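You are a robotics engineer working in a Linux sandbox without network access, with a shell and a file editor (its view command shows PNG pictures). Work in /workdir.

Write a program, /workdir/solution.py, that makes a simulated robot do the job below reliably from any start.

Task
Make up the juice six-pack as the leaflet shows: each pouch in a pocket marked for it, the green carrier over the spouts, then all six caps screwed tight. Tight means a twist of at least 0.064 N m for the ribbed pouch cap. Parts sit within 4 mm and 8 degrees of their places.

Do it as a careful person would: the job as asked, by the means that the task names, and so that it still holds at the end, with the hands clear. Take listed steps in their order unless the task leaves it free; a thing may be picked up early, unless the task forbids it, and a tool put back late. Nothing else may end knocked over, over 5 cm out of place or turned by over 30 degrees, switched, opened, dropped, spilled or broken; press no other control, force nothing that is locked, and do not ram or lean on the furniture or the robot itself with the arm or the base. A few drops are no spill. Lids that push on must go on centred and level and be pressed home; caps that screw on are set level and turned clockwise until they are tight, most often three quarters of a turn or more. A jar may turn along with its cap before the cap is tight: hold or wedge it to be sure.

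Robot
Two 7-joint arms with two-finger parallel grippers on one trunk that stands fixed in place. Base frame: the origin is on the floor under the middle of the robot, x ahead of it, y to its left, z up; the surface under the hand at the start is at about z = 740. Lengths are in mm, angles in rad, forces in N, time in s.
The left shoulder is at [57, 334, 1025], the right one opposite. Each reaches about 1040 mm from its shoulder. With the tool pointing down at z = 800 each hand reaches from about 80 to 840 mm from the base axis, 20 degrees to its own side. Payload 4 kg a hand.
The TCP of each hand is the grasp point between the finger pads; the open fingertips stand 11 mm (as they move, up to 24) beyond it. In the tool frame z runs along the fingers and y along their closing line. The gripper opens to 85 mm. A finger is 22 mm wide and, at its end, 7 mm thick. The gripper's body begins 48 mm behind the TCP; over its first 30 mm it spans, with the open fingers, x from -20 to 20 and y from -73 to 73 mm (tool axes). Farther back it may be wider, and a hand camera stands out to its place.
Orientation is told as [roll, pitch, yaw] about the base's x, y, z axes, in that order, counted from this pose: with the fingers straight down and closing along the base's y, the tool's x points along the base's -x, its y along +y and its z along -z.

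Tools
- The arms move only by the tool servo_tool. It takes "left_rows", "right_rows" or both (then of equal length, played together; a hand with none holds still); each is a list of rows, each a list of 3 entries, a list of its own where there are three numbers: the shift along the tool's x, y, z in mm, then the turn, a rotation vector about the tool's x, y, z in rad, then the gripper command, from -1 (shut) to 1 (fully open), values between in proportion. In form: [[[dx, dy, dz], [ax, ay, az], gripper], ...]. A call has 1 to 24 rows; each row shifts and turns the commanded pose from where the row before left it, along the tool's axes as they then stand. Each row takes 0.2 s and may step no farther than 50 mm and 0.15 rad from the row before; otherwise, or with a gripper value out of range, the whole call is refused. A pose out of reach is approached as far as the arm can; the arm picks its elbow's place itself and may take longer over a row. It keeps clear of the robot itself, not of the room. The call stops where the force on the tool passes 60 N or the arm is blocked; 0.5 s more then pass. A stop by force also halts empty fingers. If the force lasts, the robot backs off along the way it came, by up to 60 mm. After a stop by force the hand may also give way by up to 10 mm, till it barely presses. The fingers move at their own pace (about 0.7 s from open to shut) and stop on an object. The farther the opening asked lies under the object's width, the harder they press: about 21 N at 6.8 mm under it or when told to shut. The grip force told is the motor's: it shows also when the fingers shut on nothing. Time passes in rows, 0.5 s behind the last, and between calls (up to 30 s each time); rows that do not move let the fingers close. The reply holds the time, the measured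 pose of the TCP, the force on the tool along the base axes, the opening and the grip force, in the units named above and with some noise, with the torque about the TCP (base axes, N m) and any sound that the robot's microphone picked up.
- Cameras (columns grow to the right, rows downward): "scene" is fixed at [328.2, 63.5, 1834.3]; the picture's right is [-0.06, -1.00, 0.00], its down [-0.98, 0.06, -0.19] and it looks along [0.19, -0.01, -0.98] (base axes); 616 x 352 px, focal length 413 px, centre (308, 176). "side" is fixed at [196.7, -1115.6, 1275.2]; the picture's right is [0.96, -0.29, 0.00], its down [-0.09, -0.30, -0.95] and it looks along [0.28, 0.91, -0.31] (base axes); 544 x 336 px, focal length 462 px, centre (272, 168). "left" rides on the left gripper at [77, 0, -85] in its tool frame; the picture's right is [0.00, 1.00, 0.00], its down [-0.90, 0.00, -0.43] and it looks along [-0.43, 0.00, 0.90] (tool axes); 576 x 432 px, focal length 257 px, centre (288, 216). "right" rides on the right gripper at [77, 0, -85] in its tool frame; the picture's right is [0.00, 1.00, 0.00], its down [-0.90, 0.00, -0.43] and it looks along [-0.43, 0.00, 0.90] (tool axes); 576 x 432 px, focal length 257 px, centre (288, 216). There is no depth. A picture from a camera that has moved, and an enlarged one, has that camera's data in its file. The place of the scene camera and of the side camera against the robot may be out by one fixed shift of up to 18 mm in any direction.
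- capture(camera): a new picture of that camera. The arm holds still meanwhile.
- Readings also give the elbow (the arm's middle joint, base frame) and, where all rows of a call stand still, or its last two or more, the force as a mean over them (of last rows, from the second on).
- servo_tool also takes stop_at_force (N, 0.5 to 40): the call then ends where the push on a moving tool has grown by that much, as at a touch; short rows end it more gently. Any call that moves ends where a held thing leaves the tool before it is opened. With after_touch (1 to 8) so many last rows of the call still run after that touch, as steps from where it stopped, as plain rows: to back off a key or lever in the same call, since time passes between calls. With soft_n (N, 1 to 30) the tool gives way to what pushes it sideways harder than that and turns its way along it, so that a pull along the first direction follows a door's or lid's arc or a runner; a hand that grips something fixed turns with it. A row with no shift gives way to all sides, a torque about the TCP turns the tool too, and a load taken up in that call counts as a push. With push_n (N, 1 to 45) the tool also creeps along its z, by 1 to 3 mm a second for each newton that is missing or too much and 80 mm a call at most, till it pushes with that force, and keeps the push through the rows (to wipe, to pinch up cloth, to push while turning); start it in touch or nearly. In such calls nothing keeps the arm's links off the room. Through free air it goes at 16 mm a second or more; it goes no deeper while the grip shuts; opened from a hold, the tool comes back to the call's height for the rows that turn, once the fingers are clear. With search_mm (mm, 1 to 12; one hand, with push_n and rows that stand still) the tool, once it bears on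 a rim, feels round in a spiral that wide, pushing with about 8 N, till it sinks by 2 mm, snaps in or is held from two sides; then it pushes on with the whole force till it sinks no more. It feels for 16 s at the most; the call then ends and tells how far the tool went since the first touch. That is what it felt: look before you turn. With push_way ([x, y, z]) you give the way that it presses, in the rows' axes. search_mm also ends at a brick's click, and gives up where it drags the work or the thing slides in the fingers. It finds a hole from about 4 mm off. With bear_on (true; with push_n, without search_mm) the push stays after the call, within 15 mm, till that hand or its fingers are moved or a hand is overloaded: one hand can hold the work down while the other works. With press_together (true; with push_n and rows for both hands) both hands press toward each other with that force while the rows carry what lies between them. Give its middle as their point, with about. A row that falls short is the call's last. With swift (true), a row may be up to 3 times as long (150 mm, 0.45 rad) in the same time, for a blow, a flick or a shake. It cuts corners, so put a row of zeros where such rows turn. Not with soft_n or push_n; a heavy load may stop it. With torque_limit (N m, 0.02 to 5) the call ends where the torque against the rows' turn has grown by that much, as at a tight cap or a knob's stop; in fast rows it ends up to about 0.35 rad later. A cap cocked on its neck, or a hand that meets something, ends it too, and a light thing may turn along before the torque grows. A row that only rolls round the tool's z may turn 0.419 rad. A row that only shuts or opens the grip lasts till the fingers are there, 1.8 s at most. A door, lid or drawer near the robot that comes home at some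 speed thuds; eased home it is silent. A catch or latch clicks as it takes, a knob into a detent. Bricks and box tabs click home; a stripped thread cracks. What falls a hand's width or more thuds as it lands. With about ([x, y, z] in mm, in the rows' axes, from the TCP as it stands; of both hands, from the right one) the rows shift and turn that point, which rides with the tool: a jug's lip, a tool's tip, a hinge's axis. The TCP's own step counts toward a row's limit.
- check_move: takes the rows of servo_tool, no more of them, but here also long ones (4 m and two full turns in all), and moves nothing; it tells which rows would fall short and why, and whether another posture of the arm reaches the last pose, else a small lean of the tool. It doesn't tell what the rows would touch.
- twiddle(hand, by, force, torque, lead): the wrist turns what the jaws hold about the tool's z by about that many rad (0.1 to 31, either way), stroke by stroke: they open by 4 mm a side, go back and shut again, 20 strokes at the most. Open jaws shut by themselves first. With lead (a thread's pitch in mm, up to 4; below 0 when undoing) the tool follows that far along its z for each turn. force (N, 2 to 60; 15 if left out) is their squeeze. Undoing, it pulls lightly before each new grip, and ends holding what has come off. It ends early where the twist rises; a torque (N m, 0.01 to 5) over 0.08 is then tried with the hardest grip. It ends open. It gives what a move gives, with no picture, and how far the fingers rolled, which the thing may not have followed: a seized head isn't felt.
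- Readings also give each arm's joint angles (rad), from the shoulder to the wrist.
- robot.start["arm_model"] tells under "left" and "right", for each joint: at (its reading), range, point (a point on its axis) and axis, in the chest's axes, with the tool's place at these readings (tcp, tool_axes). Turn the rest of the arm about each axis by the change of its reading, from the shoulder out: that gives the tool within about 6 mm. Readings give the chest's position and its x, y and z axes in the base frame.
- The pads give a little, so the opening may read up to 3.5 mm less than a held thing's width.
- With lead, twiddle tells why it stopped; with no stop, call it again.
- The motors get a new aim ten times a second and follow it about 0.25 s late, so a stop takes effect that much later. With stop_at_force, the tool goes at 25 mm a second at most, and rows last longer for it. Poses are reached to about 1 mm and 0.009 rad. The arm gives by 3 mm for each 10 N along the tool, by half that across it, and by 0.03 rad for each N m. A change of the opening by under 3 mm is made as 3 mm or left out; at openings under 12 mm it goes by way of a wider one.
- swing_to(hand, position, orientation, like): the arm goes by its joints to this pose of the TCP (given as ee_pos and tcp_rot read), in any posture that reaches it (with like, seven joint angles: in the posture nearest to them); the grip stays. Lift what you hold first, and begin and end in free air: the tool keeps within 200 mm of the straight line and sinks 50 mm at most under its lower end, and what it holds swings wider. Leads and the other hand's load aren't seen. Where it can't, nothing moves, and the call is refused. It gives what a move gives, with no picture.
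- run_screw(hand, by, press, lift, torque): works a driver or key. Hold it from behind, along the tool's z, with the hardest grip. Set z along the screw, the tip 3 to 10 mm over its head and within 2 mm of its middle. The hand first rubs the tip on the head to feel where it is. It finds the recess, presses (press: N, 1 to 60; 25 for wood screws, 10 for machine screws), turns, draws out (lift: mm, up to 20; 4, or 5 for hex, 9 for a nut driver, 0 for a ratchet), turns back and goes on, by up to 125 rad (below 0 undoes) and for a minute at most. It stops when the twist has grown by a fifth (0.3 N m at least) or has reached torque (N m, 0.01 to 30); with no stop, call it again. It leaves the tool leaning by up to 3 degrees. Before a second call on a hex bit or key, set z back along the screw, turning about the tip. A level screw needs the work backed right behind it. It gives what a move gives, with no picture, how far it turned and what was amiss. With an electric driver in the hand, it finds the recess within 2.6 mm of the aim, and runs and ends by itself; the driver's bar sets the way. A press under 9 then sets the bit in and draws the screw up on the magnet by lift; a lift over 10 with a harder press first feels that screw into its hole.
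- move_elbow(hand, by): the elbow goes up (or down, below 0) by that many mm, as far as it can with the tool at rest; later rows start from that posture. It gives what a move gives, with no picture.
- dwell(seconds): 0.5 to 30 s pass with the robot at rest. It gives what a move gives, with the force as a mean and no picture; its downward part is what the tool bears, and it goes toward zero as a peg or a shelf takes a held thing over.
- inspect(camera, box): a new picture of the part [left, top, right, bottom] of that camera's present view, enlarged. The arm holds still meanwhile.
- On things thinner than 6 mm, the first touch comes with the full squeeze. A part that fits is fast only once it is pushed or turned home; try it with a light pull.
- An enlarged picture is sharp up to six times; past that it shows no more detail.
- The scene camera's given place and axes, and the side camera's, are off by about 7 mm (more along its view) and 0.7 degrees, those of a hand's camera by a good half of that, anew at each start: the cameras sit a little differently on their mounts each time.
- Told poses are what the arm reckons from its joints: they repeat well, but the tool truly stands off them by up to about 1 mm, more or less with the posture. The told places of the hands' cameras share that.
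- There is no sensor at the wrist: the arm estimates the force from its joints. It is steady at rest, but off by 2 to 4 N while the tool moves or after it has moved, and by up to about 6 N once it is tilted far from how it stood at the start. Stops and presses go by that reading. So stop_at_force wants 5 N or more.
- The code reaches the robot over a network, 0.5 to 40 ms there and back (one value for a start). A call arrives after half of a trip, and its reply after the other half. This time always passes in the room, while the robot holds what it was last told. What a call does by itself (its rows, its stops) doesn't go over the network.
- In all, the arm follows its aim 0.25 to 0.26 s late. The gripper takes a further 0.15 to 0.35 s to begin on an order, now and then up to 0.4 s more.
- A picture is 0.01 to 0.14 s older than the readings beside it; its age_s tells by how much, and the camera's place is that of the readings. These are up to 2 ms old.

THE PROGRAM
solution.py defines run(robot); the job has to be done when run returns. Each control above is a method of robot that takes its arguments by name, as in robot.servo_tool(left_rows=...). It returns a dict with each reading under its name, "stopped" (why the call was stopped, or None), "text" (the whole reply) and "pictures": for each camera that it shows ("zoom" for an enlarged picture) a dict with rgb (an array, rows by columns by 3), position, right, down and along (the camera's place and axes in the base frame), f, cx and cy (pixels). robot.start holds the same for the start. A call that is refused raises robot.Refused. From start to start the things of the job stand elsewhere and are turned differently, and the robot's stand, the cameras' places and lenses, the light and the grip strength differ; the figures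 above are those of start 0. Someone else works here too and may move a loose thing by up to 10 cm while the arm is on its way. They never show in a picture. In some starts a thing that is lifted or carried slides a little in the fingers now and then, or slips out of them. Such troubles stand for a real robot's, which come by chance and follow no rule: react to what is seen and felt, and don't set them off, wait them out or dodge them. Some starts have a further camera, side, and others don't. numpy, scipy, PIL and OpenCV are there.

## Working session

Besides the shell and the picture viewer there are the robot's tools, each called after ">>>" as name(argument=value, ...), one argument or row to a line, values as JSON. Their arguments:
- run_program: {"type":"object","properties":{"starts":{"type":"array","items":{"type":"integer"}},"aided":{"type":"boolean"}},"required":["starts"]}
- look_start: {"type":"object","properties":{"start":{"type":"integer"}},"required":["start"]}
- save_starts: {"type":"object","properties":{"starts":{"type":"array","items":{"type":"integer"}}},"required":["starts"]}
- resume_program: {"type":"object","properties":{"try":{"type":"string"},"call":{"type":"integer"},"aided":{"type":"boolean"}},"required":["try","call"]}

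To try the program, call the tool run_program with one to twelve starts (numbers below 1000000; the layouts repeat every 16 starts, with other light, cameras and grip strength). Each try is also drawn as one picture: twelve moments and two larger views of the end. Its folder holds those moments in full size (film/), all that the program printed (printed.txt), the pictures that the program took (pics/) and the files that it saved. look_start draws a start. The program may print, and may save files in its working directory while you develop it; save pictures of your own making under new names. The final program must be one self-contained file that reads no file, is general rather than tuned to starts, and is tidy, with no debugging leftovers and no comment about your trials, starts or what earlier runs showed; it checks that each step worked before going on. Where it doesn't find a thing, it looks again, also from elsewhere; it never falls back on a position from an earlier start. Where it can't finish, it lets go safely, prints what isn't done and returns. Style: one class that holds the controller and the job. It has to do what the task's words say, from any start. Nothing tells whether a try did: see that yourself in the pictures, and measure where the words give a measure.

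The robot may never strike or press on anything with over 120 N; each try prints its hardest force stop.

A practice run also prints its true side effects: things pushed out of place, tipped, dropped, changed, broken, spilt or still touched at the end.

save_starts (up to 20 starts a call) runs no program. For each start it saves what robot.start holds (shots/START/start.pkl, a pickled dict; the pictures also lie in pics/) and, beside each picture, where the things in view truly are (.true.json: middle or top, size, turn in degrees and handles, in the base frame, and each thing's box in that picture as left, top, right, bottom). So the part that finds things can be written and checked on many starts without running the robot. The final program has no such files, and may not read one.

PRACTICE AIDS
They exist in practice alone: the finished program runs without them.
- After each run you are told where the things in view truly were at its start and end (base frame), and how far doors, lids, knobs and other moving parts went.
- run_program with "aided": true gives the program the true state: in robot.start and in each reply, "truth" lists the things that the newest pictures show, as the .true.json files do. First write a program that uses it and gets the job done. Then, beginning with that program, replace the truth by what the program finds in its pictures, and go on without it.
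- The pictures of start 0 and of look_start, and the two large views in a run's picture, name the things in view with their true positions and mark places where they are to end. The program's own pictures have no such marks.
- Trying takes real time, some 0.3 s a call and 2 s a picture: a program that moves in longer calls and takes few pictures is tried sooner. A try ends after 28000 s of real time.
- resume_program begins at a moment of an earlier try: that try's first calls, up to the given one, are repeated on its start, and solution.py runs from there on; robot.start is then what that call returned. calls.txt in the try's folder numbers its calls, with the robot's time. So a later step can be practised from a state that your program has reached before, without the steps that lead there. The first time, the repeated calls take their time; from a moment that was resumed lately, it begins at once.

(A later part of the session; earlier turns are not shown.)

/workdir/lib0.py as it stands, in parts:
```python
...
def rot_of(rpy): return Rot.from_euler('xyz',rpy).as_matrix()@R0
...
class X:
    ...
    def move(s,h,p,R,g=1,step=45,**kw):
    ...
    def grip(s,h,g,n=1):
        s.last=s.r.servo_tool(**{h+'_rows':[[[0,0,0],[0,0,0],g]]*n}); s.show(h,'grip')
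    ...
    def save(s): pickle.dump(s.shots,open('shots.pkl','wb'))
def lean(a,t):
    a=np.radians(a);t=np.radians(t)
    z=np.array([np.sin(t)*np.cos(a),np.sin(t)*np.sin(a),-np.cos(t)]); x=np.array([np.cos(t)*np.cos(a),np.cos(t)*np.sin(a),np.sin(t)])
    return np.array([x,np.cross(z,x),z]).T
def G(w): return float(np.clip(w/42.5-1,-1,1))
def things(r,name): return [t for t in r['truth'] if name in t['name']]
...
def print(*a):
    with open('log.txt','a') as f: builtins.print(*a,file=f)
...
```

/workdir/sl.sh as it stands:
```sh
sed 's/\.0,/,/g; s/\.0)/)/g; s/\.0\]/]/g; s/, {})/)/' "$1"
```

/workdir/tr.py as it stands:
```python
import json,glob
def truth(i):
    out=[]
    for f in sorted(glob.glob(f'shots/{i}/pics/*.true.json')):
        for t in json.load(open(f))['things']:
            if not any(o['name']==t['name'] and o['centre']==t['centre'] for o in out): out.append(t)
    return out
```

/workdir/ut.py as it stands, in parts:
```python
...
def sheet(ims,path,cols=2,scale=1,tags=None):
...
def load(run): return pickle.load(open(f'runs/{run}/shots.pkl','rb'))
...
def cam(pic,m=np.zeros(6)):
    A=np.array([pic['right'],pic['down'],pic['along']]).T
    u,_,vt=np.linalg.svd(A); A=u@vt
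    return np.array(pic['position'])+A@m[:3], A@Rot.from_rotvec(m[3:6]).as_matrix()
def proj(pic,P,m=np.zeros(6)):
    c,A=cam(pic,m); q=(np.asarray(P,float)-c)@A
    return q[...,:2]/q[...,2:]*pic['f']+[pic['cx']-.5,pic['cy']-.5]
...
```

```bash
cd /workdir; sh sl.sh runs/012_start0/log.txt | sed 's/\[(\[700[^)]*), (\[6[^)]*), \(([^)]*)\).*/\1/; s/np.float64//g' | cut -c1-260
```

```text
cap [0.18, 0.07, 0.21, 0.15, 0.11, -0.05, 0.03, 0.25]
   CAP [([585, 138, 874], -32, 0, [864, 883])] ([585, 138], -87)
cap [0.08, -0.18, 0.07, -0.15, 0.19, -0.26, -0.03, -0.04]
   CAP [([579, 141, 875], -54, 5, [864, 886])] [([699, 150], -83), ([642, 144], -82), ([583, 138], -89), ([711, 45], -83), ([653, 39], -82), ([596, 32], -82), ([639, 88], -83)]
cap [0.1, 0.08, -0.1, 0.03, 0.03, -0.08, -0.08, -0.09]
   CAP [([579, 141, 874], -54, 5, [864, 885])] [([699, 150], -82), ([642, 144], -82), ([583, 138], -89), ([711, 45], -83), ([654, 39], -82), ([596, 32], -82), ([639, 88], -83)]
cap [0.04, 0.03, -0.2, -0.16, 0.15, -0.11, -0.06, -0.11]
   CAP [([579, 141, 875], -54, 5, [864, 886])] ([583, 138], -89)
[585. 137.] 20 0.06 8 [(1, -0.04, 0.03), (0.04, 0.21, -0.01), (0.2, 0.23, 0.22), (1, 0.07, 0.09)]
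[585. 137.] 20 0.06 24 [(1, 0.01, 0.35), (0, 0.15, -0.05), (1, 0.13, 0.26), (0.04, 0.13, 0.12)]
[585. 137.] 20 0.1 8 [(1, -0.09, 0.16), (0.34, 0.19, 0.13), (0.08, 0.13, 0.29), (1, 0.17, 0.24)]
[585. 137.] 20 0.1 24 [(0.03, 0.03, -0.01), (0.01, 0.1, 0.16), (0.03, 0.14, 0.19), (0.99, 0.09, 0.27)]
[585. 137.] 20 0.15 8 [(1, 0.05, 0.21), (1, 0.25, 0.08), (1, 0.18, 0.19), (0.1, 0.27, 0.08)]
[585. 137.] 20 0.15 24 [(1, 0.06, 0.23), (1.01, -0.06, 0.44), (1, 0.06, 0.28), (0.11, 0.18, 0.11)]
[713.  44.] 15 0.06 8 [(0.03, 0.21, 0.08), (0.2, 0.26, 0.01), (0.47, 0.21, 0.25), (0.25, 0.12, 0.3)]
[713.  44.] 15 0.06 24 [(0.15, 0.22, 0.17), (0.06, 0.19, 0.35), (0.01, 0.22, 0.12), (0, 0.2, 0.31)]
[713.  44.] 15 0.1 8 [(1, 0.14, 0.38), (0.06, 0.32, 0.11), (0.03, 0.38, 0.27), (1, 0.02, 0.39)]
[713.  44.] 15 0.1 24 [(0.25, 0.22, 0.05), (0.23, 0.16, 0.03), (0.26, 0.13, 0.24), (0.21, 0.18, 0.16)]
[713.  44.] 15 0.15 8 [(1, 0.01, 0.26), (0.27, 0.24, 0.04), (0.24, 0.37, 0.26), (1, -0.12, 0.43)]
[713.  44.] 15 0.15 24 [(0.54, 0.27, 0.17), (1, 0.02, 0.41), (0.16, 0.2, 0.23), (0.46, 0.23, 0.19)]
[650. 100.] 8 0.06 8 [(1, 0.03, 0.01), (0.06, 0.2, 0.12), (0.69, 0.2, 0.19), (1, 0.02, 0.25)]
[650. 100.] 8 0.06 24 [(1, -0.09, 0.14), (1, -0.04, 0.09), (0.02, 0.26, 0.05), (0.16, 0.22, 0.23)]
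[650. 100.] 8 0.1 8 [(1.01, 0.06, 0.06), (1.01, 0.03, 0.16), (1, 0.12, 0.01), (0.32, 0.1, 0.16)]
[650. 100.] 8 0.1 24 [(0.1, 0.27, 0.18), (1, 0.09, 0.04), (0.03, 0.13, 0.21), (0.1, 0.16, -0.08)]
[650. 100.] 8 0.15 8 [(1, 0.08, 0.24), (1, 0.03, 0.16), (1.01, 0.15, 0.26), (0.13, 0.26, -0.12)]
[650. 100.] 8 0.15 24 [(0.66, 0.05, 0.07), (1, 0.01, 0.17), (1, 0.04, 0.05), (0.1, 0.13, 0.08)]
```

```bash
cd /workdir; cat lib0.py > solution.py; cat >> solution.py <<'E'
def run(robot):
    x=X(robot); h='left'; x.show=lambda *a:None
    try:
        q=np.array([585,137,0.]); zb=868.4
        def pose(az,zb,dz=0,tilt=15):
            R=lean(az,tilt); t=np.radians(tilt)
            return q+up*(zb+2+23.7*np.cos(t)+11*np.sin(t)+dz),R
        x.grip(h,G(40))
        x.move(h,*pose(0,zb,30),G(40)); x.move(h,*pose(0,zb),G(40))
        for k in range(44):
            tq=(0.08,0.12,0.16)[k%3]
            x.move(h,*pose(9,zb),G(40))
            y0=x.last[h+'_tcp_rot'][2]; t0=x.last['time']
            x.last=robot.twiddle(hand=h,by=0.3,lead=3,torque=tq); x.cmd[h]=x.pose(h)
            d=(y0-x.last[h+'_tcp_rot'][2]+np.pi)%(2*np.pi)-np.pi
            r=robot.capture(camera=h); c=[t for t in things(r,'ribbed') if t['centre'][2]>800][0]; p=min(things(r,'kale'),key=lambda t:t['centre'][0])
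            print(k,tq,round(d,2),round(x.last['time']-t0,1),x.last.get('fingers rolled'),x.last.get('strokes'),x.last['stopped'],c['centre'],c['tilt'],(c['yaw']-p['yaw'])%360,p['yaw'])
            zb=max(864,zb-0.3*3/2/np.pi)
        print(x.last['text'][-300:], list(x.last))
    finally:
        x.save()
E
```

```text
(no output)
```

>>> resume_program(
  try="009_start0",
  call=157,
  aided=true,
)

```text
start 0: the program ran to its end; ended at 666 s after 135 calls; force stops 0; side effects: none; picture: runs/013_start0/film.png
truly, at the start (base frame, mm): pouch jig middle [639.0, 88.0, 762.0], turned -83.0 degrees; uncapped kale pouch middle [585.0, -270.0, 806.0], turned -87.0 degrees; uncapped kale pouch middle [655.0, -270.0, 806.0], turned -92.0 degrees; uncapped kale pouch middle [725.0, -271.0, 806.0], turned -89.0 degrees; uncapped carrot pouch middle [585.0, -150.0, 806.0], turned -93.0 degrees; uncapped carrot pouch middle [655.0, -150.0, 806.0], turned -88.0 degrees; uncapped carrot pouch middle [725.0, -151.0, 806.0], turned -90.0 degrees; pouch carrier middle [676.0, 333.0, 761.0], turned -89.0 degrees; ribbed pouch cap middle [488.0, 54.0, 749.0], turned -126.0 degrees; ribbed pouch cap middle [464.0, 231.0, 749.0], turned 114.0 degrees; ribbed pouch cap middle [513.0, 319.0, 749.0], turned -79.0 degrees; ribbed pouch cap middle [392.0, 360.0, 749.0], turned -148.0 degrees; ribbed pouch cap middle [482.0, 157.0, 749.0], turned 132.0 degrees; ribbed pouch cap middle [342.0, 246.0, 749.0], turned -44.0 degrees; pouch tray middle [655.0, -210.0, 748.0], turned -90.0 degrees; cheese potato middle [523.0, -426.0, 764.0], turned 1.0 degrees
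truly, at the end (base frame, mm): pouch jig middle [639.0, 88.0, 762.0], turned -83.0 degrees; uncapped kale pouch middle [700.0, 150.0, 816.0], turned -83.0 degrees; uncapped kale pouch middle [643.0, 142.0, 816.0], turned -82.0 degrees; uncapped kale pouch middle [585.0, 137.0, 816.0], turned -85.0 degrees; uncapped carrot pouch middle [713.0, 44.0, 816.0], turned -83.0 degrees; uncapped carrot pouch middle [655.0, 38.0, 816.0], turned -83.0 degrees; uncapped carrot pouch middle [597.0, 30.0, 816.0], turned -83.0 degrees; pouch carrier middle [649.0, 89.0, 881.0], turned -84.0 degrees; ribbed pouch cap middle [488.0, 54.0, 749.0], turned -126.0 degrees; ribbed pouch cap middle [553.0, 246.0, 749.0], turned 122.0 degrees; ribbed pouch cap middle [513.0, 319.0, 749.0], turned -79.0 degrees; ribbed pouch cap middle [392.0, 360.0, 749.0], turned -148.0 degrees; ribbed pouch cap middle [585.0, 137.0, 873.0], turned -50.0 degrees; ribbed pouch cap middle [342.0, 246.0, 749.0], turned -44.0 degrees; pouch tray middle [655.0, -210.0, 748.0], turned -90.0 degrees; cheese potato middle [523.0, -426.0, 764.0], turned 1.0 degrees
```

```bash
cd /workdir; sh sl.sh runs/013_start0/log.txt | sed 's/the twist at the wrist rose to the torque asked for/ROSE/' | cut -c1-600
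```

```text
0 0.08 0.25 11.9 0.122 2 ROSE [585, 137, 878] 0 202.0 -84.0
1 0.12 0.5 13.0 0.297 2 None [586, 137, 878] 0 174.0 -86.0
2 0.16 0.31 5.2 0.297 1 None [585, 137, 877] 0 156.0 -86.0
3 0.08 0.22 12.1 0.035 2 ROSE [585, 137, 877] 0 140.0 -83.0
4 0.12 0.32 5.1 0.297 1 None [586, 137, 877] 0 124.0 -85.0
5 0.16 0.31 5.4 0.297 1 None [585, 137, 877] 0 111.0 -86.0
6 0.08 0.23 12.8 0.035 2 ROSE [585, 137, 877] 0 94.0 -84.0
7 0.12 0.42 12.7 0.122 2 ROSE [586, 137, 877] 0 70.0 -85.0
8 0.16 0.32 5.4 0.297 1 None [585, 137, 877] 0 54.0 -86.0
9 0.08 0.24 12.8 0.035 2 ROSE [585, 137, 877] 0 39.0 -84.0
10 0.12 0.32 5.2 0.297 1 None [585, 137, 876] 0 23.0 -85.0
11 0.16 0.31 5.2 0.297 1 None [585, 137, 876] 0 6.0 -86.0
12 0.08 0.25 12.2 0.122 2 ROSE [585, 137, 876] 0 347.0 -82.0
13 0.12 0.41 13.3 0.122 2 ROSE [586, 137, 876] 0 324.0 -85.0
14 0.16 0.31 5.5 0.297 1 None [585, 137, 876] 0 307.0 -86.0
15 0.08 0.2 12.2 0.035 2 ROSE [585, 137, 876] 0 294.0 -84.0
16 0.12 0.57 13.5 0.297 2 None [585, 137, 875] 0 264.0 -87.0
17 0.16 0.31 5.4 0.297 1 None [585, 138, 875] 0 249.0 -87.0
18 0.08 0.31 12.7 0.122 2 ROSE [586, 136, 875] 0 225.0 -84.0
19 0.12 0.31 5.4 0.297 1 None [585, 137, 875] 0 210.0 -85.0
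20 0.16 0.31 5.1 0.297 1 None [585, 137, 875] 0 193.0 -86.0
21 0.08 0.24 11.9 0.035 2 ROSE [585, 137, 875] 0 178.0 -84.0
22 0.12 0.31 5.1 0.297 1 None [585, 137, 875] 0 161.0 -85.0
23 0.16 0.31 5.4 0.297 1 None [585, 137, 874] 0 146.0 -86.0
24 0.08 0.26 11.9 0.122 2 ROSE [586, 137, 874] 0 127.0 -83.0
25 0.12 0.51 14.6 0.297 2 None [585, 137, 874] 0 100.0 -85.0
26 0.16 0.31 5.4 0.297 1 None [585, 137, 874] 0 82.0 -85.0
27 0.08 0.24 11.8 0.017 2 ROSE [585, 137, 874] 0 68.0 -84.0
28 0.12 0.31 12.3 0.122 2 ROSE [585, 137, 874] 0 48.0 -84.0
29 0.16 0.3 12.0 0.122 2 ROSE [585, 137, 874] 0 40.0 -84.0
30 0.08 0.14 12.0 0.035 2 ROSE [585, 137, 873] 0 35.0 -85.0
31 0.12 0.11 11.6 0.035 2 ROSE [585, 137, 873] 0 35.0 -85.0
32 0.16 0.14 11.7 0.035 2 ROSE [584, 137, 873] 0 35.0 -85.0
33 0.08 0.11 11.9 0.035 2 ROSE [585, 136, 873] 0 35.0 -86.0
34 0.12 0.12 12.0 0.017 2 ROSE [584, 137, 873] 0 35.0 -85.0
35 0.16 0.12 11.9 0.035 2 ROSE [585, 137, 873] 0 35.0 -86.0
36 0.08 0.07 11.5 0.035 2 ROSE [585, 137, 873] 0 35.0 -85.0
37 0.12 0.13 12.0 0.035 2 ROSE [584, 137, 873] 0 36.0 -86.0
38 0.16 0.14 12.3 0.035 2 ROSE [586, 137, 873] 0 36.0 -85.0
39 0.08 0.14 12.0 0.035 2 ROSE [584, 137, 873] 0 35.0 -85.0
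40 0.12 0.13 12.3 0.035 2 ROSE [585, 137, 873] 0 35.0 -85.0
41 0.16 0.14 12.3 0.035 2 ROSE [585, 137, 873] 0 35.0 -84.0
42 0.08 0.14 12.0 0.035 2 ROSE [585, 137, 873] 0 35.0 -85.0
43 0.12 0.14 12.3 0.035 2 ROSE [585, 137, 873] 0 35.0 -85.0
ght_joint angles: [-0.194, 0.353, -0.529, 1.649, 0.264, 1.028, -0.407]
right_elbow: [199.1, -363.8, 1420.9]
chest position: [0.1, 0, 1024.9]
chest axes: [[1, 0, 0], [0, 1, 0], [0, 0, 1]]
fingers rolled: 0.035
strokes: 2
stopped: ROSE ['stopped', 'text', 'time', 'left_ee_pos', 'left_tcp_rot', 'left_force', 'left_mean force', 'left_moment', 'left_opening', 'left_finger_force', 'left_joint angles', 'left_elbow', 'right_ee_pos', 'right_tcp_rot', 'right_force', 'right_mean force', 'right_moment', 'right_opening', 'right_finger_force', 'right_joint angles', 'right_elbow', 'chest position', 'chest axes', 'fingers rolled', 'strokes', 'truth', 'pictures']
```

```bash
cd /workdir; df -h . | tail -1; cat > f0.py <<'E'
from ut import *
from lib0 import rot_of
S=load('003_start0'); D={s['tag']:s for s in S}
ims=[]
CAMR=np.array([[0,1,0],[-.9,0,-.43],[-.43,0,.9]])
for t,m,h in (('jig120',np.load('mL.npy'),'left'),('tray-120',np.load('mR.npy'),'right')):
    s=D[t]; pic=s['pic']; R=rot_of(s['read'][h+'_tcp_rot']); p=np.array(s['read'][h+'_ee_pos'])
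    c,A=cam(pic); print(R.T@(c-p), np.round(R.T@A,4).T.tolist(), s['read'][h+'_opening'])
    for sg in (-1,1):
        x0=125 if sg<0 else 365; y0=235; k=4
        im=(255*(pic['rgb'][y0:y0+130,x0:x0+100]/255)**0.6).astype(np.uint8); im=cv2.resize(im,None,fx=k,fy=k,interpolation=cv2.INTER_CUBIC)
        for x in (-11,11):
            for y in (42.5,49.5):
                for z in (11,-26):
                    uv=proj(pic,p+R@[x,sg*y,z],m); q=((uv-[x0,y0]+.5)*k-.5); cv2.circle(im,tuple(np.round(q).astype(int)),2,(255,0,0),-1)
        ims.append(im)
sheet(ims,'v/a.png',4,0.9)
import pickle
for i in range(16):
    s=pickle.load(open(f'shots/{i}/start.pkl','rb')); p=s['pictures']['left']; R=rot_of(s['left_tcp_rot']); c,A=cam(p)
    print(i,p['f'],s['pictures']['right']['f'],np.round(R.T@(c-s['left_ee_pos']),1),np.round(R.T@A[:,2],3),s['left_opening'],s['right_opening'],p['rgb'].shape)
E
python3 f0.py
```

```text
/dev/vda        252G  1.6G   80G   2% /
[ 76.59408942  -0.15664261 -84.70130418] [[-0.0005, 1.0, 0.0025], [-0.9024, 0.0006, -0.431], [-0.431, -0.0025, 0.9024]] 85.2
[ 77.02998867  -0.24816293 -84.5731001 ] [[-0.0026, 1.0, -0.0], [-0.9037, -0.0023, -0.4281], [-0.4281, -0.0011, 0.9037]] 85.2
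0 256.8 256.8 [ 76.8   0.4 -84.7] [-0.431  0.001  0.902] 85.2 85.2 (432, 576, 3)
1 256.8 256.8 [ 76.8   0.4 -84.8] [-0.43   0.     0.903] 85.2 85.2 (432, 576, 3)
2 256.8 256.8 [ 76.7  -0.3 -84.7] [-0.43  -0.     0.903] 85.2 85.2 (432, 576, 3)
3 256.8 256.8 [ 76.6   0.1 -84.4] [-0.431  0.     0.902] 85.2 85.2 (432, 576, 3)
4 256.8 256.8 [ 77.    0.2 -84.6] [-0.43  -0.002  0.903] 85.1 85.1 (432, 576, 3)
5 256.8 256.8 [ 76.7  -0.1 -84.7] [-0.43  -0.001  0.903] 85.2 85.2 (432, 576, 3)
6 256.8 256.8 [ 77.3  -0.4 -84.7] [-0.431  0.     0.902] 85.2 85.2 (432, 576, 3)
7 256.8 256.8 [ 76.7   0.3 -84.5] [-0.429  0.     0.903] 85.3 85.3 (432, 576, 3)
8 256.8 256.8 [ 77.   -0.3 -84.6] [-0.429  0.001  0.903] 85.1 85.1 (432, 576, 3)
9 256.8 256.8 [ 77.1   0.1 -84.6] [-0.43  -0.003  0.903] 85.3 85.3 (432, 576, 3)
10 256.8 256.8 [ 76.5   0.5 -84.9] [-0.432  0.     0.902] 85.3 85.3 (432, 576, 3)
11 256.8 256.8 [ 76.4  -0.5 -85. ] [-0.429 -0.001  0.903] 85.2 85.2 (432, 576, 3)
12 256.8 256.8 [ 76.3  -0.2 -84.4] [-0.431  0.001  0.902] 85.2 85.2 (432, 576, 3)
13 256.8 256.8 [ 77.2   0.3 -84.8] [-0.432 -0.001  0.902] 85.3 85.3 (432, 576, 3)
14 256.8 256.8 [ 76.9   0.5 -84.9] [-0.428 -0.001  0.904] 85.1 85.1 (432, 576, 3)
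15 256.8 256.8 [ 77.   -0.  -84.6] [-0.43   0.     0.903] 85.3 85.3 (432, 576, 3)
```

View /workdir/v/a.png

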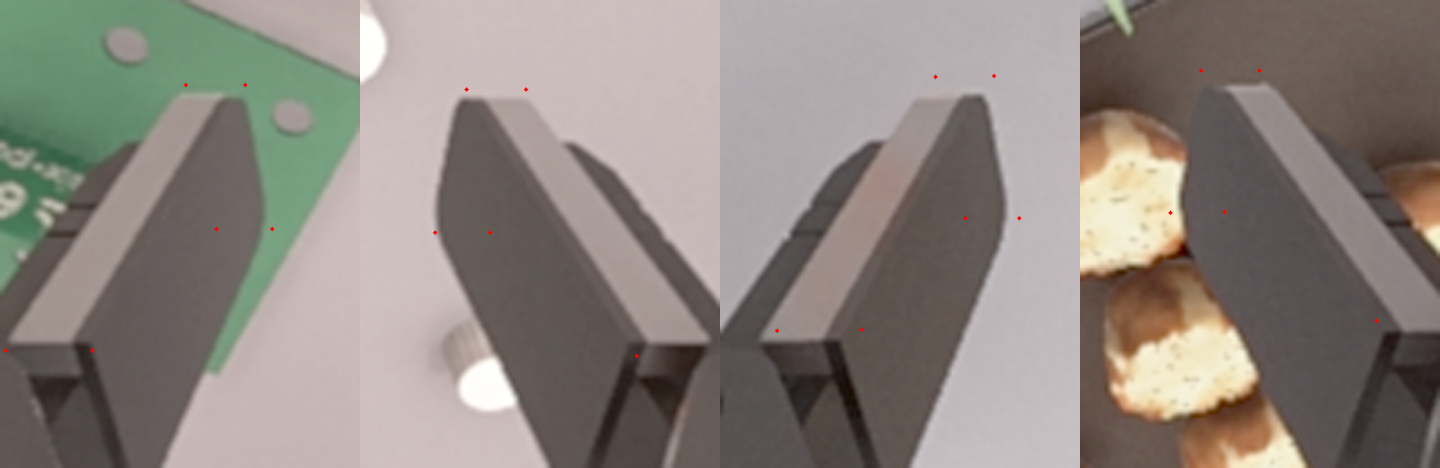

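```bash
cd /workdir; mkdir -p src; cat > src/a_head.py <<'E'
"""Make up the juice six-pack: pouches into the jig, the carrier over the spouts, six caps tight.

Lengths are in mm and poses are 4 x 4 matrices in the base frame. The frame of a thing has its
origin under the thing's middle and its z upward. A hand's pose is chosen by a heading (the side on
which its camera rides) and a lean about the closing line, which is what reaches the far pockets.
"""
from types import SimpleNamespace

import cv2
import numpy as np
from scipy import ndimage
from scipy.optimize import least_squares
from scipy.spatial.transform import Rotation

SIDES = {"left": 1, "right": -1}
FLAVOURS = ("kale", "carrot")

# The parts.
GRID = np.array([(x, y, 0.0) for x in (-53, 53) for y in (-58, 0, 58)])  # pockets and holes
GRID_IN_JIG = np.array([0.0, 9.0, 14.0])  # the middle of the pockets' floors
JIG_HEIGHT = 44.0
TRAY_FLOOR = 4.0
SEAM_HEIGHT, FLANGE_HEIGHT, POUCH_HEIGHT = 98.0, 106.0, 124.0
PLATE_THICKNESS = 3.0
CAP_RADIUS, CAP_HEIGHT = 14.0, 19.0
CAP_SET, CAP_HOME = 114.4, 109.9  # a cap's rim over the pouch's foot, set on and screwed home
THREAD_LEAD, THREAD_TURN = 3.0, 3 * np.pi

# Solids for keeping clear: height of the middle, half sizes, rounding of the upright edges.
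POUCH_SOLIDS = [(35, (31, 8, 35), 10), (84, (40, 5, 14), 4), (111, (0, 0, 13), 9)]
SOLIDS = {
    "jig": [(22, (106, 97, 22), 0)],
    "carrier": [(1.5, (78, 80, 1.5), 0), (23, (2.5, 55, 20), 0)],
    "cap": [(9.5, (0, 0, 9.5), CAP_RADIUS)],
    "kale": POUCH_SOLIDS,
    "carrot": POUCH_SOLIDS,
}

# Grips: the fingertips' height on the thing, the opening to come with, the openings that hold it.
POUCH_GRIP = SimpleNamespace(tips=FLANGE_HEIGHT + 2, opening=32, holds=(4.5, 13))
GRIPS = {
    "kale": POUCH_GRIP,
    "carrot": POUCH_GRIP,
    "carrier": SimpleNamespace(tips=8, opening=32, holds=(2, 8)),
    "cap": SimpleNamespace(tips=3, opening=46, holds=(24, 31)),
}
PINCH = np.array([0.0, 0.0, 16.0])  # the point between the pads that lies on a held thing's axis
LEANS = np.radians(np.arange(0, 46, 5))
HEADINGS = np.radians(np.arange(-180, 180, 10))
STROKE = np.radians(80)
TRAVEL_HEIGHT = 195.0  # of the pinch over the table: clears the finished pack
HOVER = 40.0

# The hand camera in the tool frame; its axes are the picture's right, its down and the view.
CAMERA = np.array([[0, -0.9026, -0.4305, 76.9], [1, 0, 0, 0], [0, -0.4305, 0.9026, -84.7], [0, 0, 0, 1]])


def frame(position=(0, 0, 0), turn=(0, 0, 0)):
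    """The pose with this position and rotation vector."""
    pose = np.eye(4)
    pose[:3, :3] = cv2.Rodrigues(np.array(turn, float))[0]
    pose[:3, 3] = position
    return pose


def standing(x, y, z, yaw=0.0):
    return frame((x, y, z), (0, 0, yaw))


def raised(pose, height):
    return frame((0, 0, height)) @ pose


def placed(pose, points):
    return np.asarray(points, float) @ pose[:3, :3].T + pose[:3, 3]


def turn_of(pose):
    return Rotation.from_matrix(pose[:3, :3]).as_rotvec()


def yaw_of(pose):
    return np.arctan2(pose[1, 0], pose[0, 0])


def apart(a, b):
    """The level distance between two poses."""
    return np.hypot(*(a[:2, 3] - b[:2, 3]))


def wrapped(angle):
    return (angle + np.pi) % (2 * np.pi) - np.pi


def leaning(heading, lean):
    """The tool's axes, pointing down but for the lean, with the pinch at the origin."""
    return frame(turn=(0, 0, heading)) @ frame(turn=(0, -lean, 0)) @ frame(turn=(np.pi, 0, 0)) @ frame(-PINCH)


def grasp(kind, heading, lean):
    """The tool's pose in the frame of a thing that it holds."""
    height = GRIPS[kind].tips + 8 * np.cos(lean) + 11 * np.sin(lean)
    return raised(leaning(heading, lean), height)


def hand_balls(opening):
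    """Balls (x, y, z, radius in the tool frame) that cover fingers, wrist and camera."""
    half = opening / 2
    balls = [(x, half + 3.5, z, 4) for x in (-7, 0, 7) for z in (19, 11, 3, -5, -12)]
    balls += [(x, half + 8, z, 7) for x in (-5, 5) for z in (-6, -16, -26)]
    balls += [(0, half + 18, -38, 14), (0, 48 + half / 4, -58, 14), (0, 25, -62, 22), (0, 42, -82, 18)]
    balls += [(0, 8, -100, 40), (55, 20, -175, 35)]
    balls += [(x, -y, z, r) for x, y, z, r in balls]
    balls += [(0, 0, z, 48) for z in (-145, -190, -235, -280, -315)]
    return np.array(balls + [(83, 0, -98, 24), (55, 0, -110, 15)], float)
E
cat > src/b_ctrl.py <<'E'


class SixPack:
    """The controller of both arms and the job that they do."""

    def __init__(self, robot):
        self.robot = robot
        self.now = robot.start
        self.aim = {hand: self.tool(hand) for hand in SIDES}
        self.opening = {hand: 85.0 for hand in SIDES}
        self.held = {hand: None for hand in SIDES}
        self.mount = {hand: np.zeros(6) for hand in SIDES}
        self.shoulder = {}
        for hand in SIDES:
            model = robot.start["arm_model"][hand]
            shoulder, elbow, wrist = np.array(model["point"])[[1, 3, 5]]
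            self.shoulder[hand] = robot.start["chest position"] + shoulder @ robot.start["chest axes"]
            self.arm_length = np.linalg.norm(elbow - shoulder) + np.linalg.norm(wrist - elbow)
            self.hand_length = np.linalg.norm(model["tcp"] - wrist)
        self.at_work = None
        self.table = 740.0
        self.things = []
        self.jig = self.carrier = self.columns = self.back = None

    # ------------------------------------------------------------------ moving

    def tool(self, hand):
        """The measured pose of a hand."""
        pose = frame(self.now[hand + "_ee_pos"])
        pose[:3, :3] = Rotation.from_euler("xyz", self.now[hand + "_tcp_rot"]).as_matrix() @ np.diag([-1, 1, -1])
        return pose

    @staticmethod
    def heading(hand, pose):
        """A pose's heading, counted within the turn that this hand's wrist can make."""
        middle = -0.7 * SIDES[hand]
        return middle + wrapped(np.arctan2(pose[..., 0, 1], -pose[..., 1, 1]) - middle)

    def legs(self, hand, start, goal, step):
        """The way from pose to pose, as lists of poses that each start and end gently."""
        headings = [self.heading(hand, pose) for pose in (start, goal)]
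        points = [placed(pose, PINCH) for pose in (start, goal)]
        first, last = [frame(turn=(0, 0, -h)) @ frame(turn=turn_of(p)) for h, p in zip(headings, (start, goal))]
        lean = turn_of(first.T @ last)
        turn = abs(headings[1] - headings[0]) + np.linalg.norm(lean)
        rows = 1.5 * max(np.linalg.norm(points[1] - points[0]) / step, turn / 0.14, 0.01)
        count = int(np.ceil(rows / 22))
        eased = np.linspace(0, 1, int(np.ceil(rows / count)) + 1)[1:]
        eased = eased * eased * (3 - 2 * eased)
        return [[standing(*(points[0] + s * (points[1] - points[0])), headings[0] + s * (headings[1] - headings[0]))
                 @ first @ frame(turn=s * lean) @ frame(-PINCH) for s in (leg + eased) / count]
                for leg in range(count)]

    def play(self, hand, steps, **options):
        """Send (pose, opening) steps as the rows of one call. True if they all ran."""
        rows, before = [], self.aim[hand]
        for pose, opening in steps:
            change = np.linalg.inv(before) @ pose
            rows.append([change[:3, 3].tolist(), turn_of(change).tolist(), min(opening / 42.5 - 1, 1.0)])
            before = pose
        self.now = self.robot.servo_tool(**{hand + "_rows": rows}, **options)
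        self.opening[hand] = steps[-1][1]
        miss = np.linalg.inv(before) @ self.tool(hand)
        if self.now["stopped"] or np.linalg.norm(miss[:3, 3]) > 5 or np.linalg.norm(turn_of(miss)) > 0.05:
            self.aim[hand] = self.tool(hand)
            return False
        self.aim[hand] = before @ frame(0.2 * miss[:3, 3], 0.2 * turn_of(miss))
        return True

    def move(self, hand, *goals, step=40, **options):
        """Go through these poses in straight lines. True if the hand got there."""
        calls, start = [[]], self.aim[hand]
        for goal in goals:
            for leg in self.legs(hand, start, goal, step):
                if len(calls[-1]) + len(leg) > 24:
                    calls.append([])
                calls[-1] += [(pose, self.opening[hand]) for pose in leg]
            start = goal
        return all(self.play(hand, steps, **options) for steps in calls)

    def travel(self, hand, goal, height=TRAVEL_HEIGHT, step=40):
        """Go up to a safe height over the table, across, and down to the goal."""
        self.take_turn(hand)
        lifted = [raised(pose, self.table + height - placed(pose, PINCH)[2]) for pose in (self.aim[hand], goal)]
        corners = [high for high, pose in zip(lifted, (self.aim[hand], goal)) if high[2, 3] > pose[2, 3] + 1]
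        return self.move(hand, *corners, goal, step=step)

    def lower(self, hand, goal):
        """Feel the way down to the goal. Returns how far above it something stopped the hand."""
        short = np.inf
        while not self.move(hand, goal, step=6, stop_at_force=6):
            before, short = short, self.tool(hand)[2, 3] - goal[2, 3]
            if short > before - 1 or short < 0.5 or (self.held[hand] and not self.holding(hand)):
                return max(short, 0.0)
        return 0.0

    def jaws(self, hand, opening):
        self.play(hand, [(self.aim[hand], opening)])

    def holding(self, hand, kind=None):
        """Whether the jaws are shut on a thing of the right width."""
        least, most = GRIPS[kind or self.held[hand].kind].holds
        return self.opening[hand] == 0 and least < self.now[hand + "_opening"] < most

    def take_turn(self, hand):
        """Give this hand the room over the job; the other one goes aside."""
        if self.at_work not in (None, hand):
            self.park(self.at_work)
        self.at_work = hand

    def park(self, hand):
        side = SIDES[hand]
        self.opening[hand] = 85
        self.travel(hand, frame((460, side * 480, self.table + 270)) @ leaning(-0.7 * side, 0))
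        self.at_work = None

    # ------------------------------------------------------------------ planning

    def room(self, poses, opening, things):
        """The least gap between the hand at each of these poses and the things or the leaflets."""
        balls = hand_balls(opening)
        points = np.einsum("nij,bj->nbi", poses[:, :3, :3], balls[:, :3]) + poses[:, None, :3, 3]
        gap = np.full(points.shape[:2], np.inf)
        for thing in things:
            local = (points - thing.pose[:3, 3]) @ thing.pose[:3, :3]
            for middle, half, rounding in SOLIDS[thing.kind]:
                out = np.maximum(np.abs(local - (0, 0, middle)) - half, 0)
                level = np.maximum(np.hypot(out[..., 0], out[..., 1]) - rounding, 0)
                gap = np.minimum(gap, np.hypot(level, out[..., 2]))
        if self.back is not None:
            for aside in (-0.7, 0, 0.7):
                foot = np.interp(points[..., 1] + aside * balls[:, 3], *self.back)
                gap = np.minimum(gap, foot + 0.3 * (points[..., 2] - self.table) - points[..., 0])
        return (gap - balls[:, 3]).min(axis=1)

    def strain(self, hand, poses, opening=None, things=()):
        """How unwelcome each pose is to the arm: stretched, twisted or close to things."""
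        poses = np.array(poses).reshape(-1, 4, 4)
        wrist = poses[:, :3, 3] - self.hand_length * poses[:, :3, 2] - self.shoulder[hand]
        slack = self.arm_length - np.linalg.norm(wrist, axis=1)
        twist = np.abs(self.heading(hand, poses) - np.arctan2(wrist[:, 1], wrist[:, 0]) + 0.35 * SIDES[hand])
        cost = (np.maximum(30 - slack, 0) / 12) ** 2 + (twist / 2) ** 2
        cost[(slack < 5) | (slack > 400) | (twist > 2.45)] = np.inf
        able = np.isfinite(cost)
        if opening is not None and able.any():
            room = self.room(poses[able], opening, things)
            cost[able] += np.where(room > 0, (np.maximum(12 - room, 0) / 3) ** 2, np.inf)
        return cost

    def others(self, *left_out):
        return [thing for thing in self.things if not any(thing is other for other in left_out)]

    def strain_at(self, hand, thing, pose, grips, lift, things):
        """The strain of these grips on a thing at this pose, and on the way up from there."""
        poses, opening = pose @ grips, GRIPS[thing.kind].opening
        return (self.strain(hand, poses, opening, things)
                + self.strain(hand, raised(poses, HOVER), opening, things) / 2
                + self.strain(hand, raised(poses, lift)))

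    def plan_carry(self, thing, goal, height):
        """The hand, grip and end pose for carrying a pouch or the carrier, its foot at this height."""
        if thing.kind == "carrier":
            choices = [(frame((0, shift, 0)) @ grasp("carrier", heading, lean), lean + abs(shift) / 80)
                       for heading in (-np.pi / 2, np.pi / 2) for lean in LEANS for shift in (0, -20, 20)]
            rolls = np.radians([0, -2, 2, -4, 4])
        else:
            choices = [(grasp(thing.kind, heading, lean), lean) for heading in HEADINGS for lean in LEANS]
            rolls = [0]
        grips, awkward = map(np.array, zip(*choices))
        things, plans = self.others(thing), []
        for hand in SIDES:
            taking = self.strain_at(hand, thing, thing.pose, grips, height - thing.pose[2, 3], things)
            for about in (0, np.pi):
                for roll in rolls:
                    end = goal @ frame(turn=(0, 0, about)) @ frame((0, 0, 53 * abs(roll)), (0, roll, 0))
                    cost = taking + self.strain_at(hand, thing, end, grips, height - goal[2, 3], things)
                    cost += 3 * awkward + 50 * abs(roll)
                    best = cost.argmin()
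                    plans.append(SimpleNamespace(cost=cost[best], hand=hand, grip=grips[best], about=about, roll=roll))
        return min(plans, key=lambda plan: plan.cost)

    def cap_grips(self, hand, cap, pose, things):
        """For each lean, the strain and heading of the best grip on a cap that stands at this pose."""
        grips = np.array([grasp("cap", heading, lean) for lean in LEANS for heading in HEADINGS])
        lift = self.table + TRAVEL_HEIGHT - 10 - pose[2, 3]
        cost = self.strain_at(hand, cap, pose, grips, lift, things).reshape(len(LEANS), -1)
        return cost.min(axis=1), HEADINGS[cost.argmin(axis=1)]

    def screw_grips(self, hand, pouch, stroke):
        """For each lean, the strain and middle heading of the best stroke at a cap on this pouch."""
        grips = np.array([grasp("cap", heading, lean) for lean in LEANS for heading in HEADINGS])
        poses = frame(placed(pouch.pose, (0, 0, CAP_SET))) @ grips
        things = [thing for thing in self.others(pouch) if thing.kind == "cap" and thing.seat is not pouch]
        fin = SimpleNamespace(kind="fin", pose=self.carrier.pose)
        cost = self.strain(hand, poses, 40, things + [fin]).reshape(len(LEANS), -1)
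        each_way = int(round(stroke / 2 / (HEADINGS[1] - HEADINGS[0])))
        cost = ndimage.maximum_filter1d(cost, 2 * each_way + 1, axis=1, mode="wrap")
        cost += self.strain(hand, raised(poses, 50)).reshape(cost.shape) / 2 + 3 * LEANS[:, None]
        return cost.min(axis=1), HEADINGS[cost.argmin(axis=1)]
E
python3 - <<'E'
s=open('/workdir/src/a_head.py').read()
s=s.replace('''    "carrier": [(1.5, (78, 80, 1.5), 0), (23, (2.5, 55, 20), 0)],
''','''    "carrier": [(1.5, (78, 80, 1.5), 0), (23, (2.5, 55, 20), 0)],
    "fin": [(23, (2.5, 55, 20), 0)],
''')
open('/workdir/src/a_head.py','w').write(s)
E
cat > plan_test.py <<'E'
import pickle,sys,time
exec(open('src/a_head.py').read()+open('src/b_ctrl.py').read())
from tr import truth
def setup(i):
    s=pickle.load(open(f'shots/{i}/start.pkl','rb')); S=SixPack(SimpleNamespace(start=s))
    for t in truth(i):
        k={'pouch jig':'jig','pouch carrier':'carrier','ribbed pouch cap':'cap','uncapped kale pouch':'kale','uncapped carrot pouch':'carrot'}.get(t['name'])
        if k: S.things.append(SimpleNamespace(kind=k,seat=None,pose=standing(*t['centre'][:2],t['foot_top_z'][0],0 if k=='cap' else np.radians(t['yaw']))))
    S.jig=[t for t in S.things if t.kind=='jig'][0]; S.carrier=[t for t in S.things if t.kind=='carrier'][0]
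    return S
dg=lambda a:int(round(np.degrees(a)))
if __name__=='__main__':
  for i in range(16):
    S=setup(i); out=[]; t0=time.time()
    P=sorted([t for t in S.things if t.kind=='kale'],key=lambda t:-t.pose[0,3])+sorted([t for t in S.things if t.kind=='carrot'],key=lambda t:-t.pose[0,3])
    for p,g in zip(P,GRID):
        goal=S.jig.pose@frame(g+GRID_IN_JIG); pl=S.plan_carry(p,goal,890); p.pose=goal
        out.append(f"{pl.hand[0]}{dg(np.arccos(-pl.grip[2,2]))}/{pl.cost:.0f}")
    goal=S.jig.pose@frame(GRID_IN_JIG+[0,0,106]); pl=S.plan_carry(S.carrier,goal,890); S.carrier.pose=goal
    out.append(f"| C {pl.hand[0]} lean{dg(np.arccos(-pl.grip[2,2]))} roll{dg(pl.roll)} {pl.cost:.0f} |")
    for p in P:
        out.append(' '.join(f"{h[0]}{dg(LEANS[c.argmin()])}/{c.min():.0f}" for h in SIDES for c in [S.screw_grips(h,p,STROKE)[0]])+';')
    out.append('|')
    for c in [t for t in S.things if t.kind=='cap']:
        k=S.cap_grips('left',c,c.pose,S.others(c))[0]; out.append(f"{k.min():.0f}@{dg(LEANS[k.argmin()])}")
    print(i,' '.join(out),round(time.time()-t0,1))
E
python3 plan_test.py
```

```text
0 r15/1 r20/1 r30/2 r10/1 r15/1 l15/1 | C l lean0 roll0 1 | l0/0 r10/1; l0/0 r20/1; l0/0 r30/2; l0/0 r0/0; l0/0 r5/1; l10/1 r20/1; | 0@15 0@15 0@10 0@0 0@10 2@25 1.7
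1 r25/1 r30/2 l25/2 r15/1 r20/1 l25/1 | C l lean5 roll0 1 | l0/0 r20/1; l5/0 r30/2; l15/1 r45/10; l0/0 r10/1; l10/1 r20/1; l25/2 r30/2; | 0@10 0@0 0@10 0@25 0@20 inf@0 1.5
2 r5/0 r10/1 r20/1 r0/0 r0/0 r10/1 | C l lean0 roll0 1 | l0/0 r0/0; l0/0 r5/0; l5/0 r15/1; l0/0 r0/0; l5/0 r0/0; l15/1 r5/0; | 0@45 20@35 0@20 0@0 0@30 0@30 2.0
3 r10/1 r15/1 r25/1 r10/1 r5/0 l15/1 | C l lean0 roll0 0 | l0/0 r5/0; l0/0 r10/1; l0/0 r20/1; l0/0 r0/0; l0/0 r0/0; l5/0 r10/1; | 0@5 0@5 1@45 0@10 0@0 0@0 1.8
4 r20/1 r15/1 r5/0 r30/2 r25/1 l15/1 | C l lean0 roll0 0 | l10/1 r15/1; l0/0 r5/1; l0/0 r0/0; l5/0 r35/3; l0/0 r20/1; l0/0 r15/1; | 0@10 0@15 0@30 0@30 0@10 0@10 1.6
5 r10/1 r15/1 r25/1 r15/1 r10/1 r20/1 | C l lean5 roll0 1 | l0/0 r0/0; l0/0 r10/1; l0/0 r25/2; l0/0 r0/0; l5/0 r5/0; l15/1 r15/1; | 0@0 0@0 0@15 0@20 0@20 0@10 1.8
6 r5/1 r15/1 r25/2 r0/0 r5/0 r15/1 | C l lean5 roll0 1 | l0/0 r0/0; l0/0 r10/1; l10/1 r20/1; l0/0 r0/0; l10/1 r0/0; l20/1 r10/1; | 0@0 0@15 0@5 0@15 0@20 0@0 1.8
7 r5/1 r0/0 r0/0 r20/1 r10/1 r5/0 | C l lean0 roll0 0 | l5/0 r0/0; l0/0 r0/0; l0/0 r0/0; l0/0 r15/1; l0/0 r5/0; l0/0 r0/0; | 0@0 0@20 0@25 2@35 13@10 0@0 2.2
8 r25/2 r20/1 r15/1 r20/1 r10/1 r0/0 | C l lean0 roll0 1 | l0/0 r25/2; l0/0 r15/1; l0/0 r5/0; l0/0 r10/1; l0/0 r0/0; l0/0 r0/0; | 0@0 0@15 0@0 2@30 0@0 2@0 1.9
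9 r0/0 r10/1 r20/1 r0/0 r0/0 r10/1 | C l lean5 roll0 1 | l0/0 r0/0; l0/0 r5/0; l10/1 r15/1; l5/0 r0/0; l10/1 r0/0; l25/2 r5/0; | 1@5 0@20 0@10 0@15 0@0 0@0 2.4
10 r20/1 r15/1 r25/2 r20/1 r10/1 r15/1 | C l lean0 roll0 0 | l0/0 r0/0; l0/0 r10/1; l5/1 r20/1; l0/0 r0/0; l5/0 r0/0; l15/1 r10/1; | 0@10 0@15 0@10 0@10 2@20 0@25 4.7
11 r15/1 r5/0 r15/1 r20/1 r15/1 r25/2 | C l lean0 roll0 1 | l0/0 r0/0; l0/0 r0/0; l0/0 r10/1; l5/0 r0/0; l5/0 r10/1; l5/0 r20/1; | 0@25 1@10 0@10 0@10 0@5 0@5 2.6
12 r10/1 r15/1 l20/1 r5/0 r5/0 l10/1 | C l lean0 roll0 0 | l0/0 r5/0; l0/0 r10/1; l0/0 r20/1; l0/0 r0/0; l0/0 r0/0; l5/0 r10/1; | 0@20 0@20 0@25 0@10 14@10 0@5 5.1
13 r15/1 r10/1 r15/1 r15/1 r20/1 r30/2 | C r lean45 roll0 4 | l0/0 r0/0; l0/0 r0/0; l0/0 r10/1; l25/2 r5/1; l20/1 r15/1; l20/1 r25/2; | 0@35 0@0 0@15 0@0 0@0 0@0 4.5
14 r15/1 r20/1 r30/2 r10/1 r15/1 r20/1 | C l lean0 roll0 0 | l0/0 r10/1; l0/0 r20/1; l10/1 r30/2; l0/0 r0/0; l5/0 r5/1; l15/1 r15/1; | 0@0 0@10 0@15 0@0 0@0 0@35 4.1
15 r15/1 r20/1 r25/2 r15/1 r10/1 l15/1 | C l lean0 roll0 0 | l0/0 r10/1; l0/0 r15/1; l0/0 r25/2; l0/0 r0/0; l0/0 r5/0; l5/0 r15/1; | 0@20 0@5 0@15 0@0 inf@0 2@35 2.5
```

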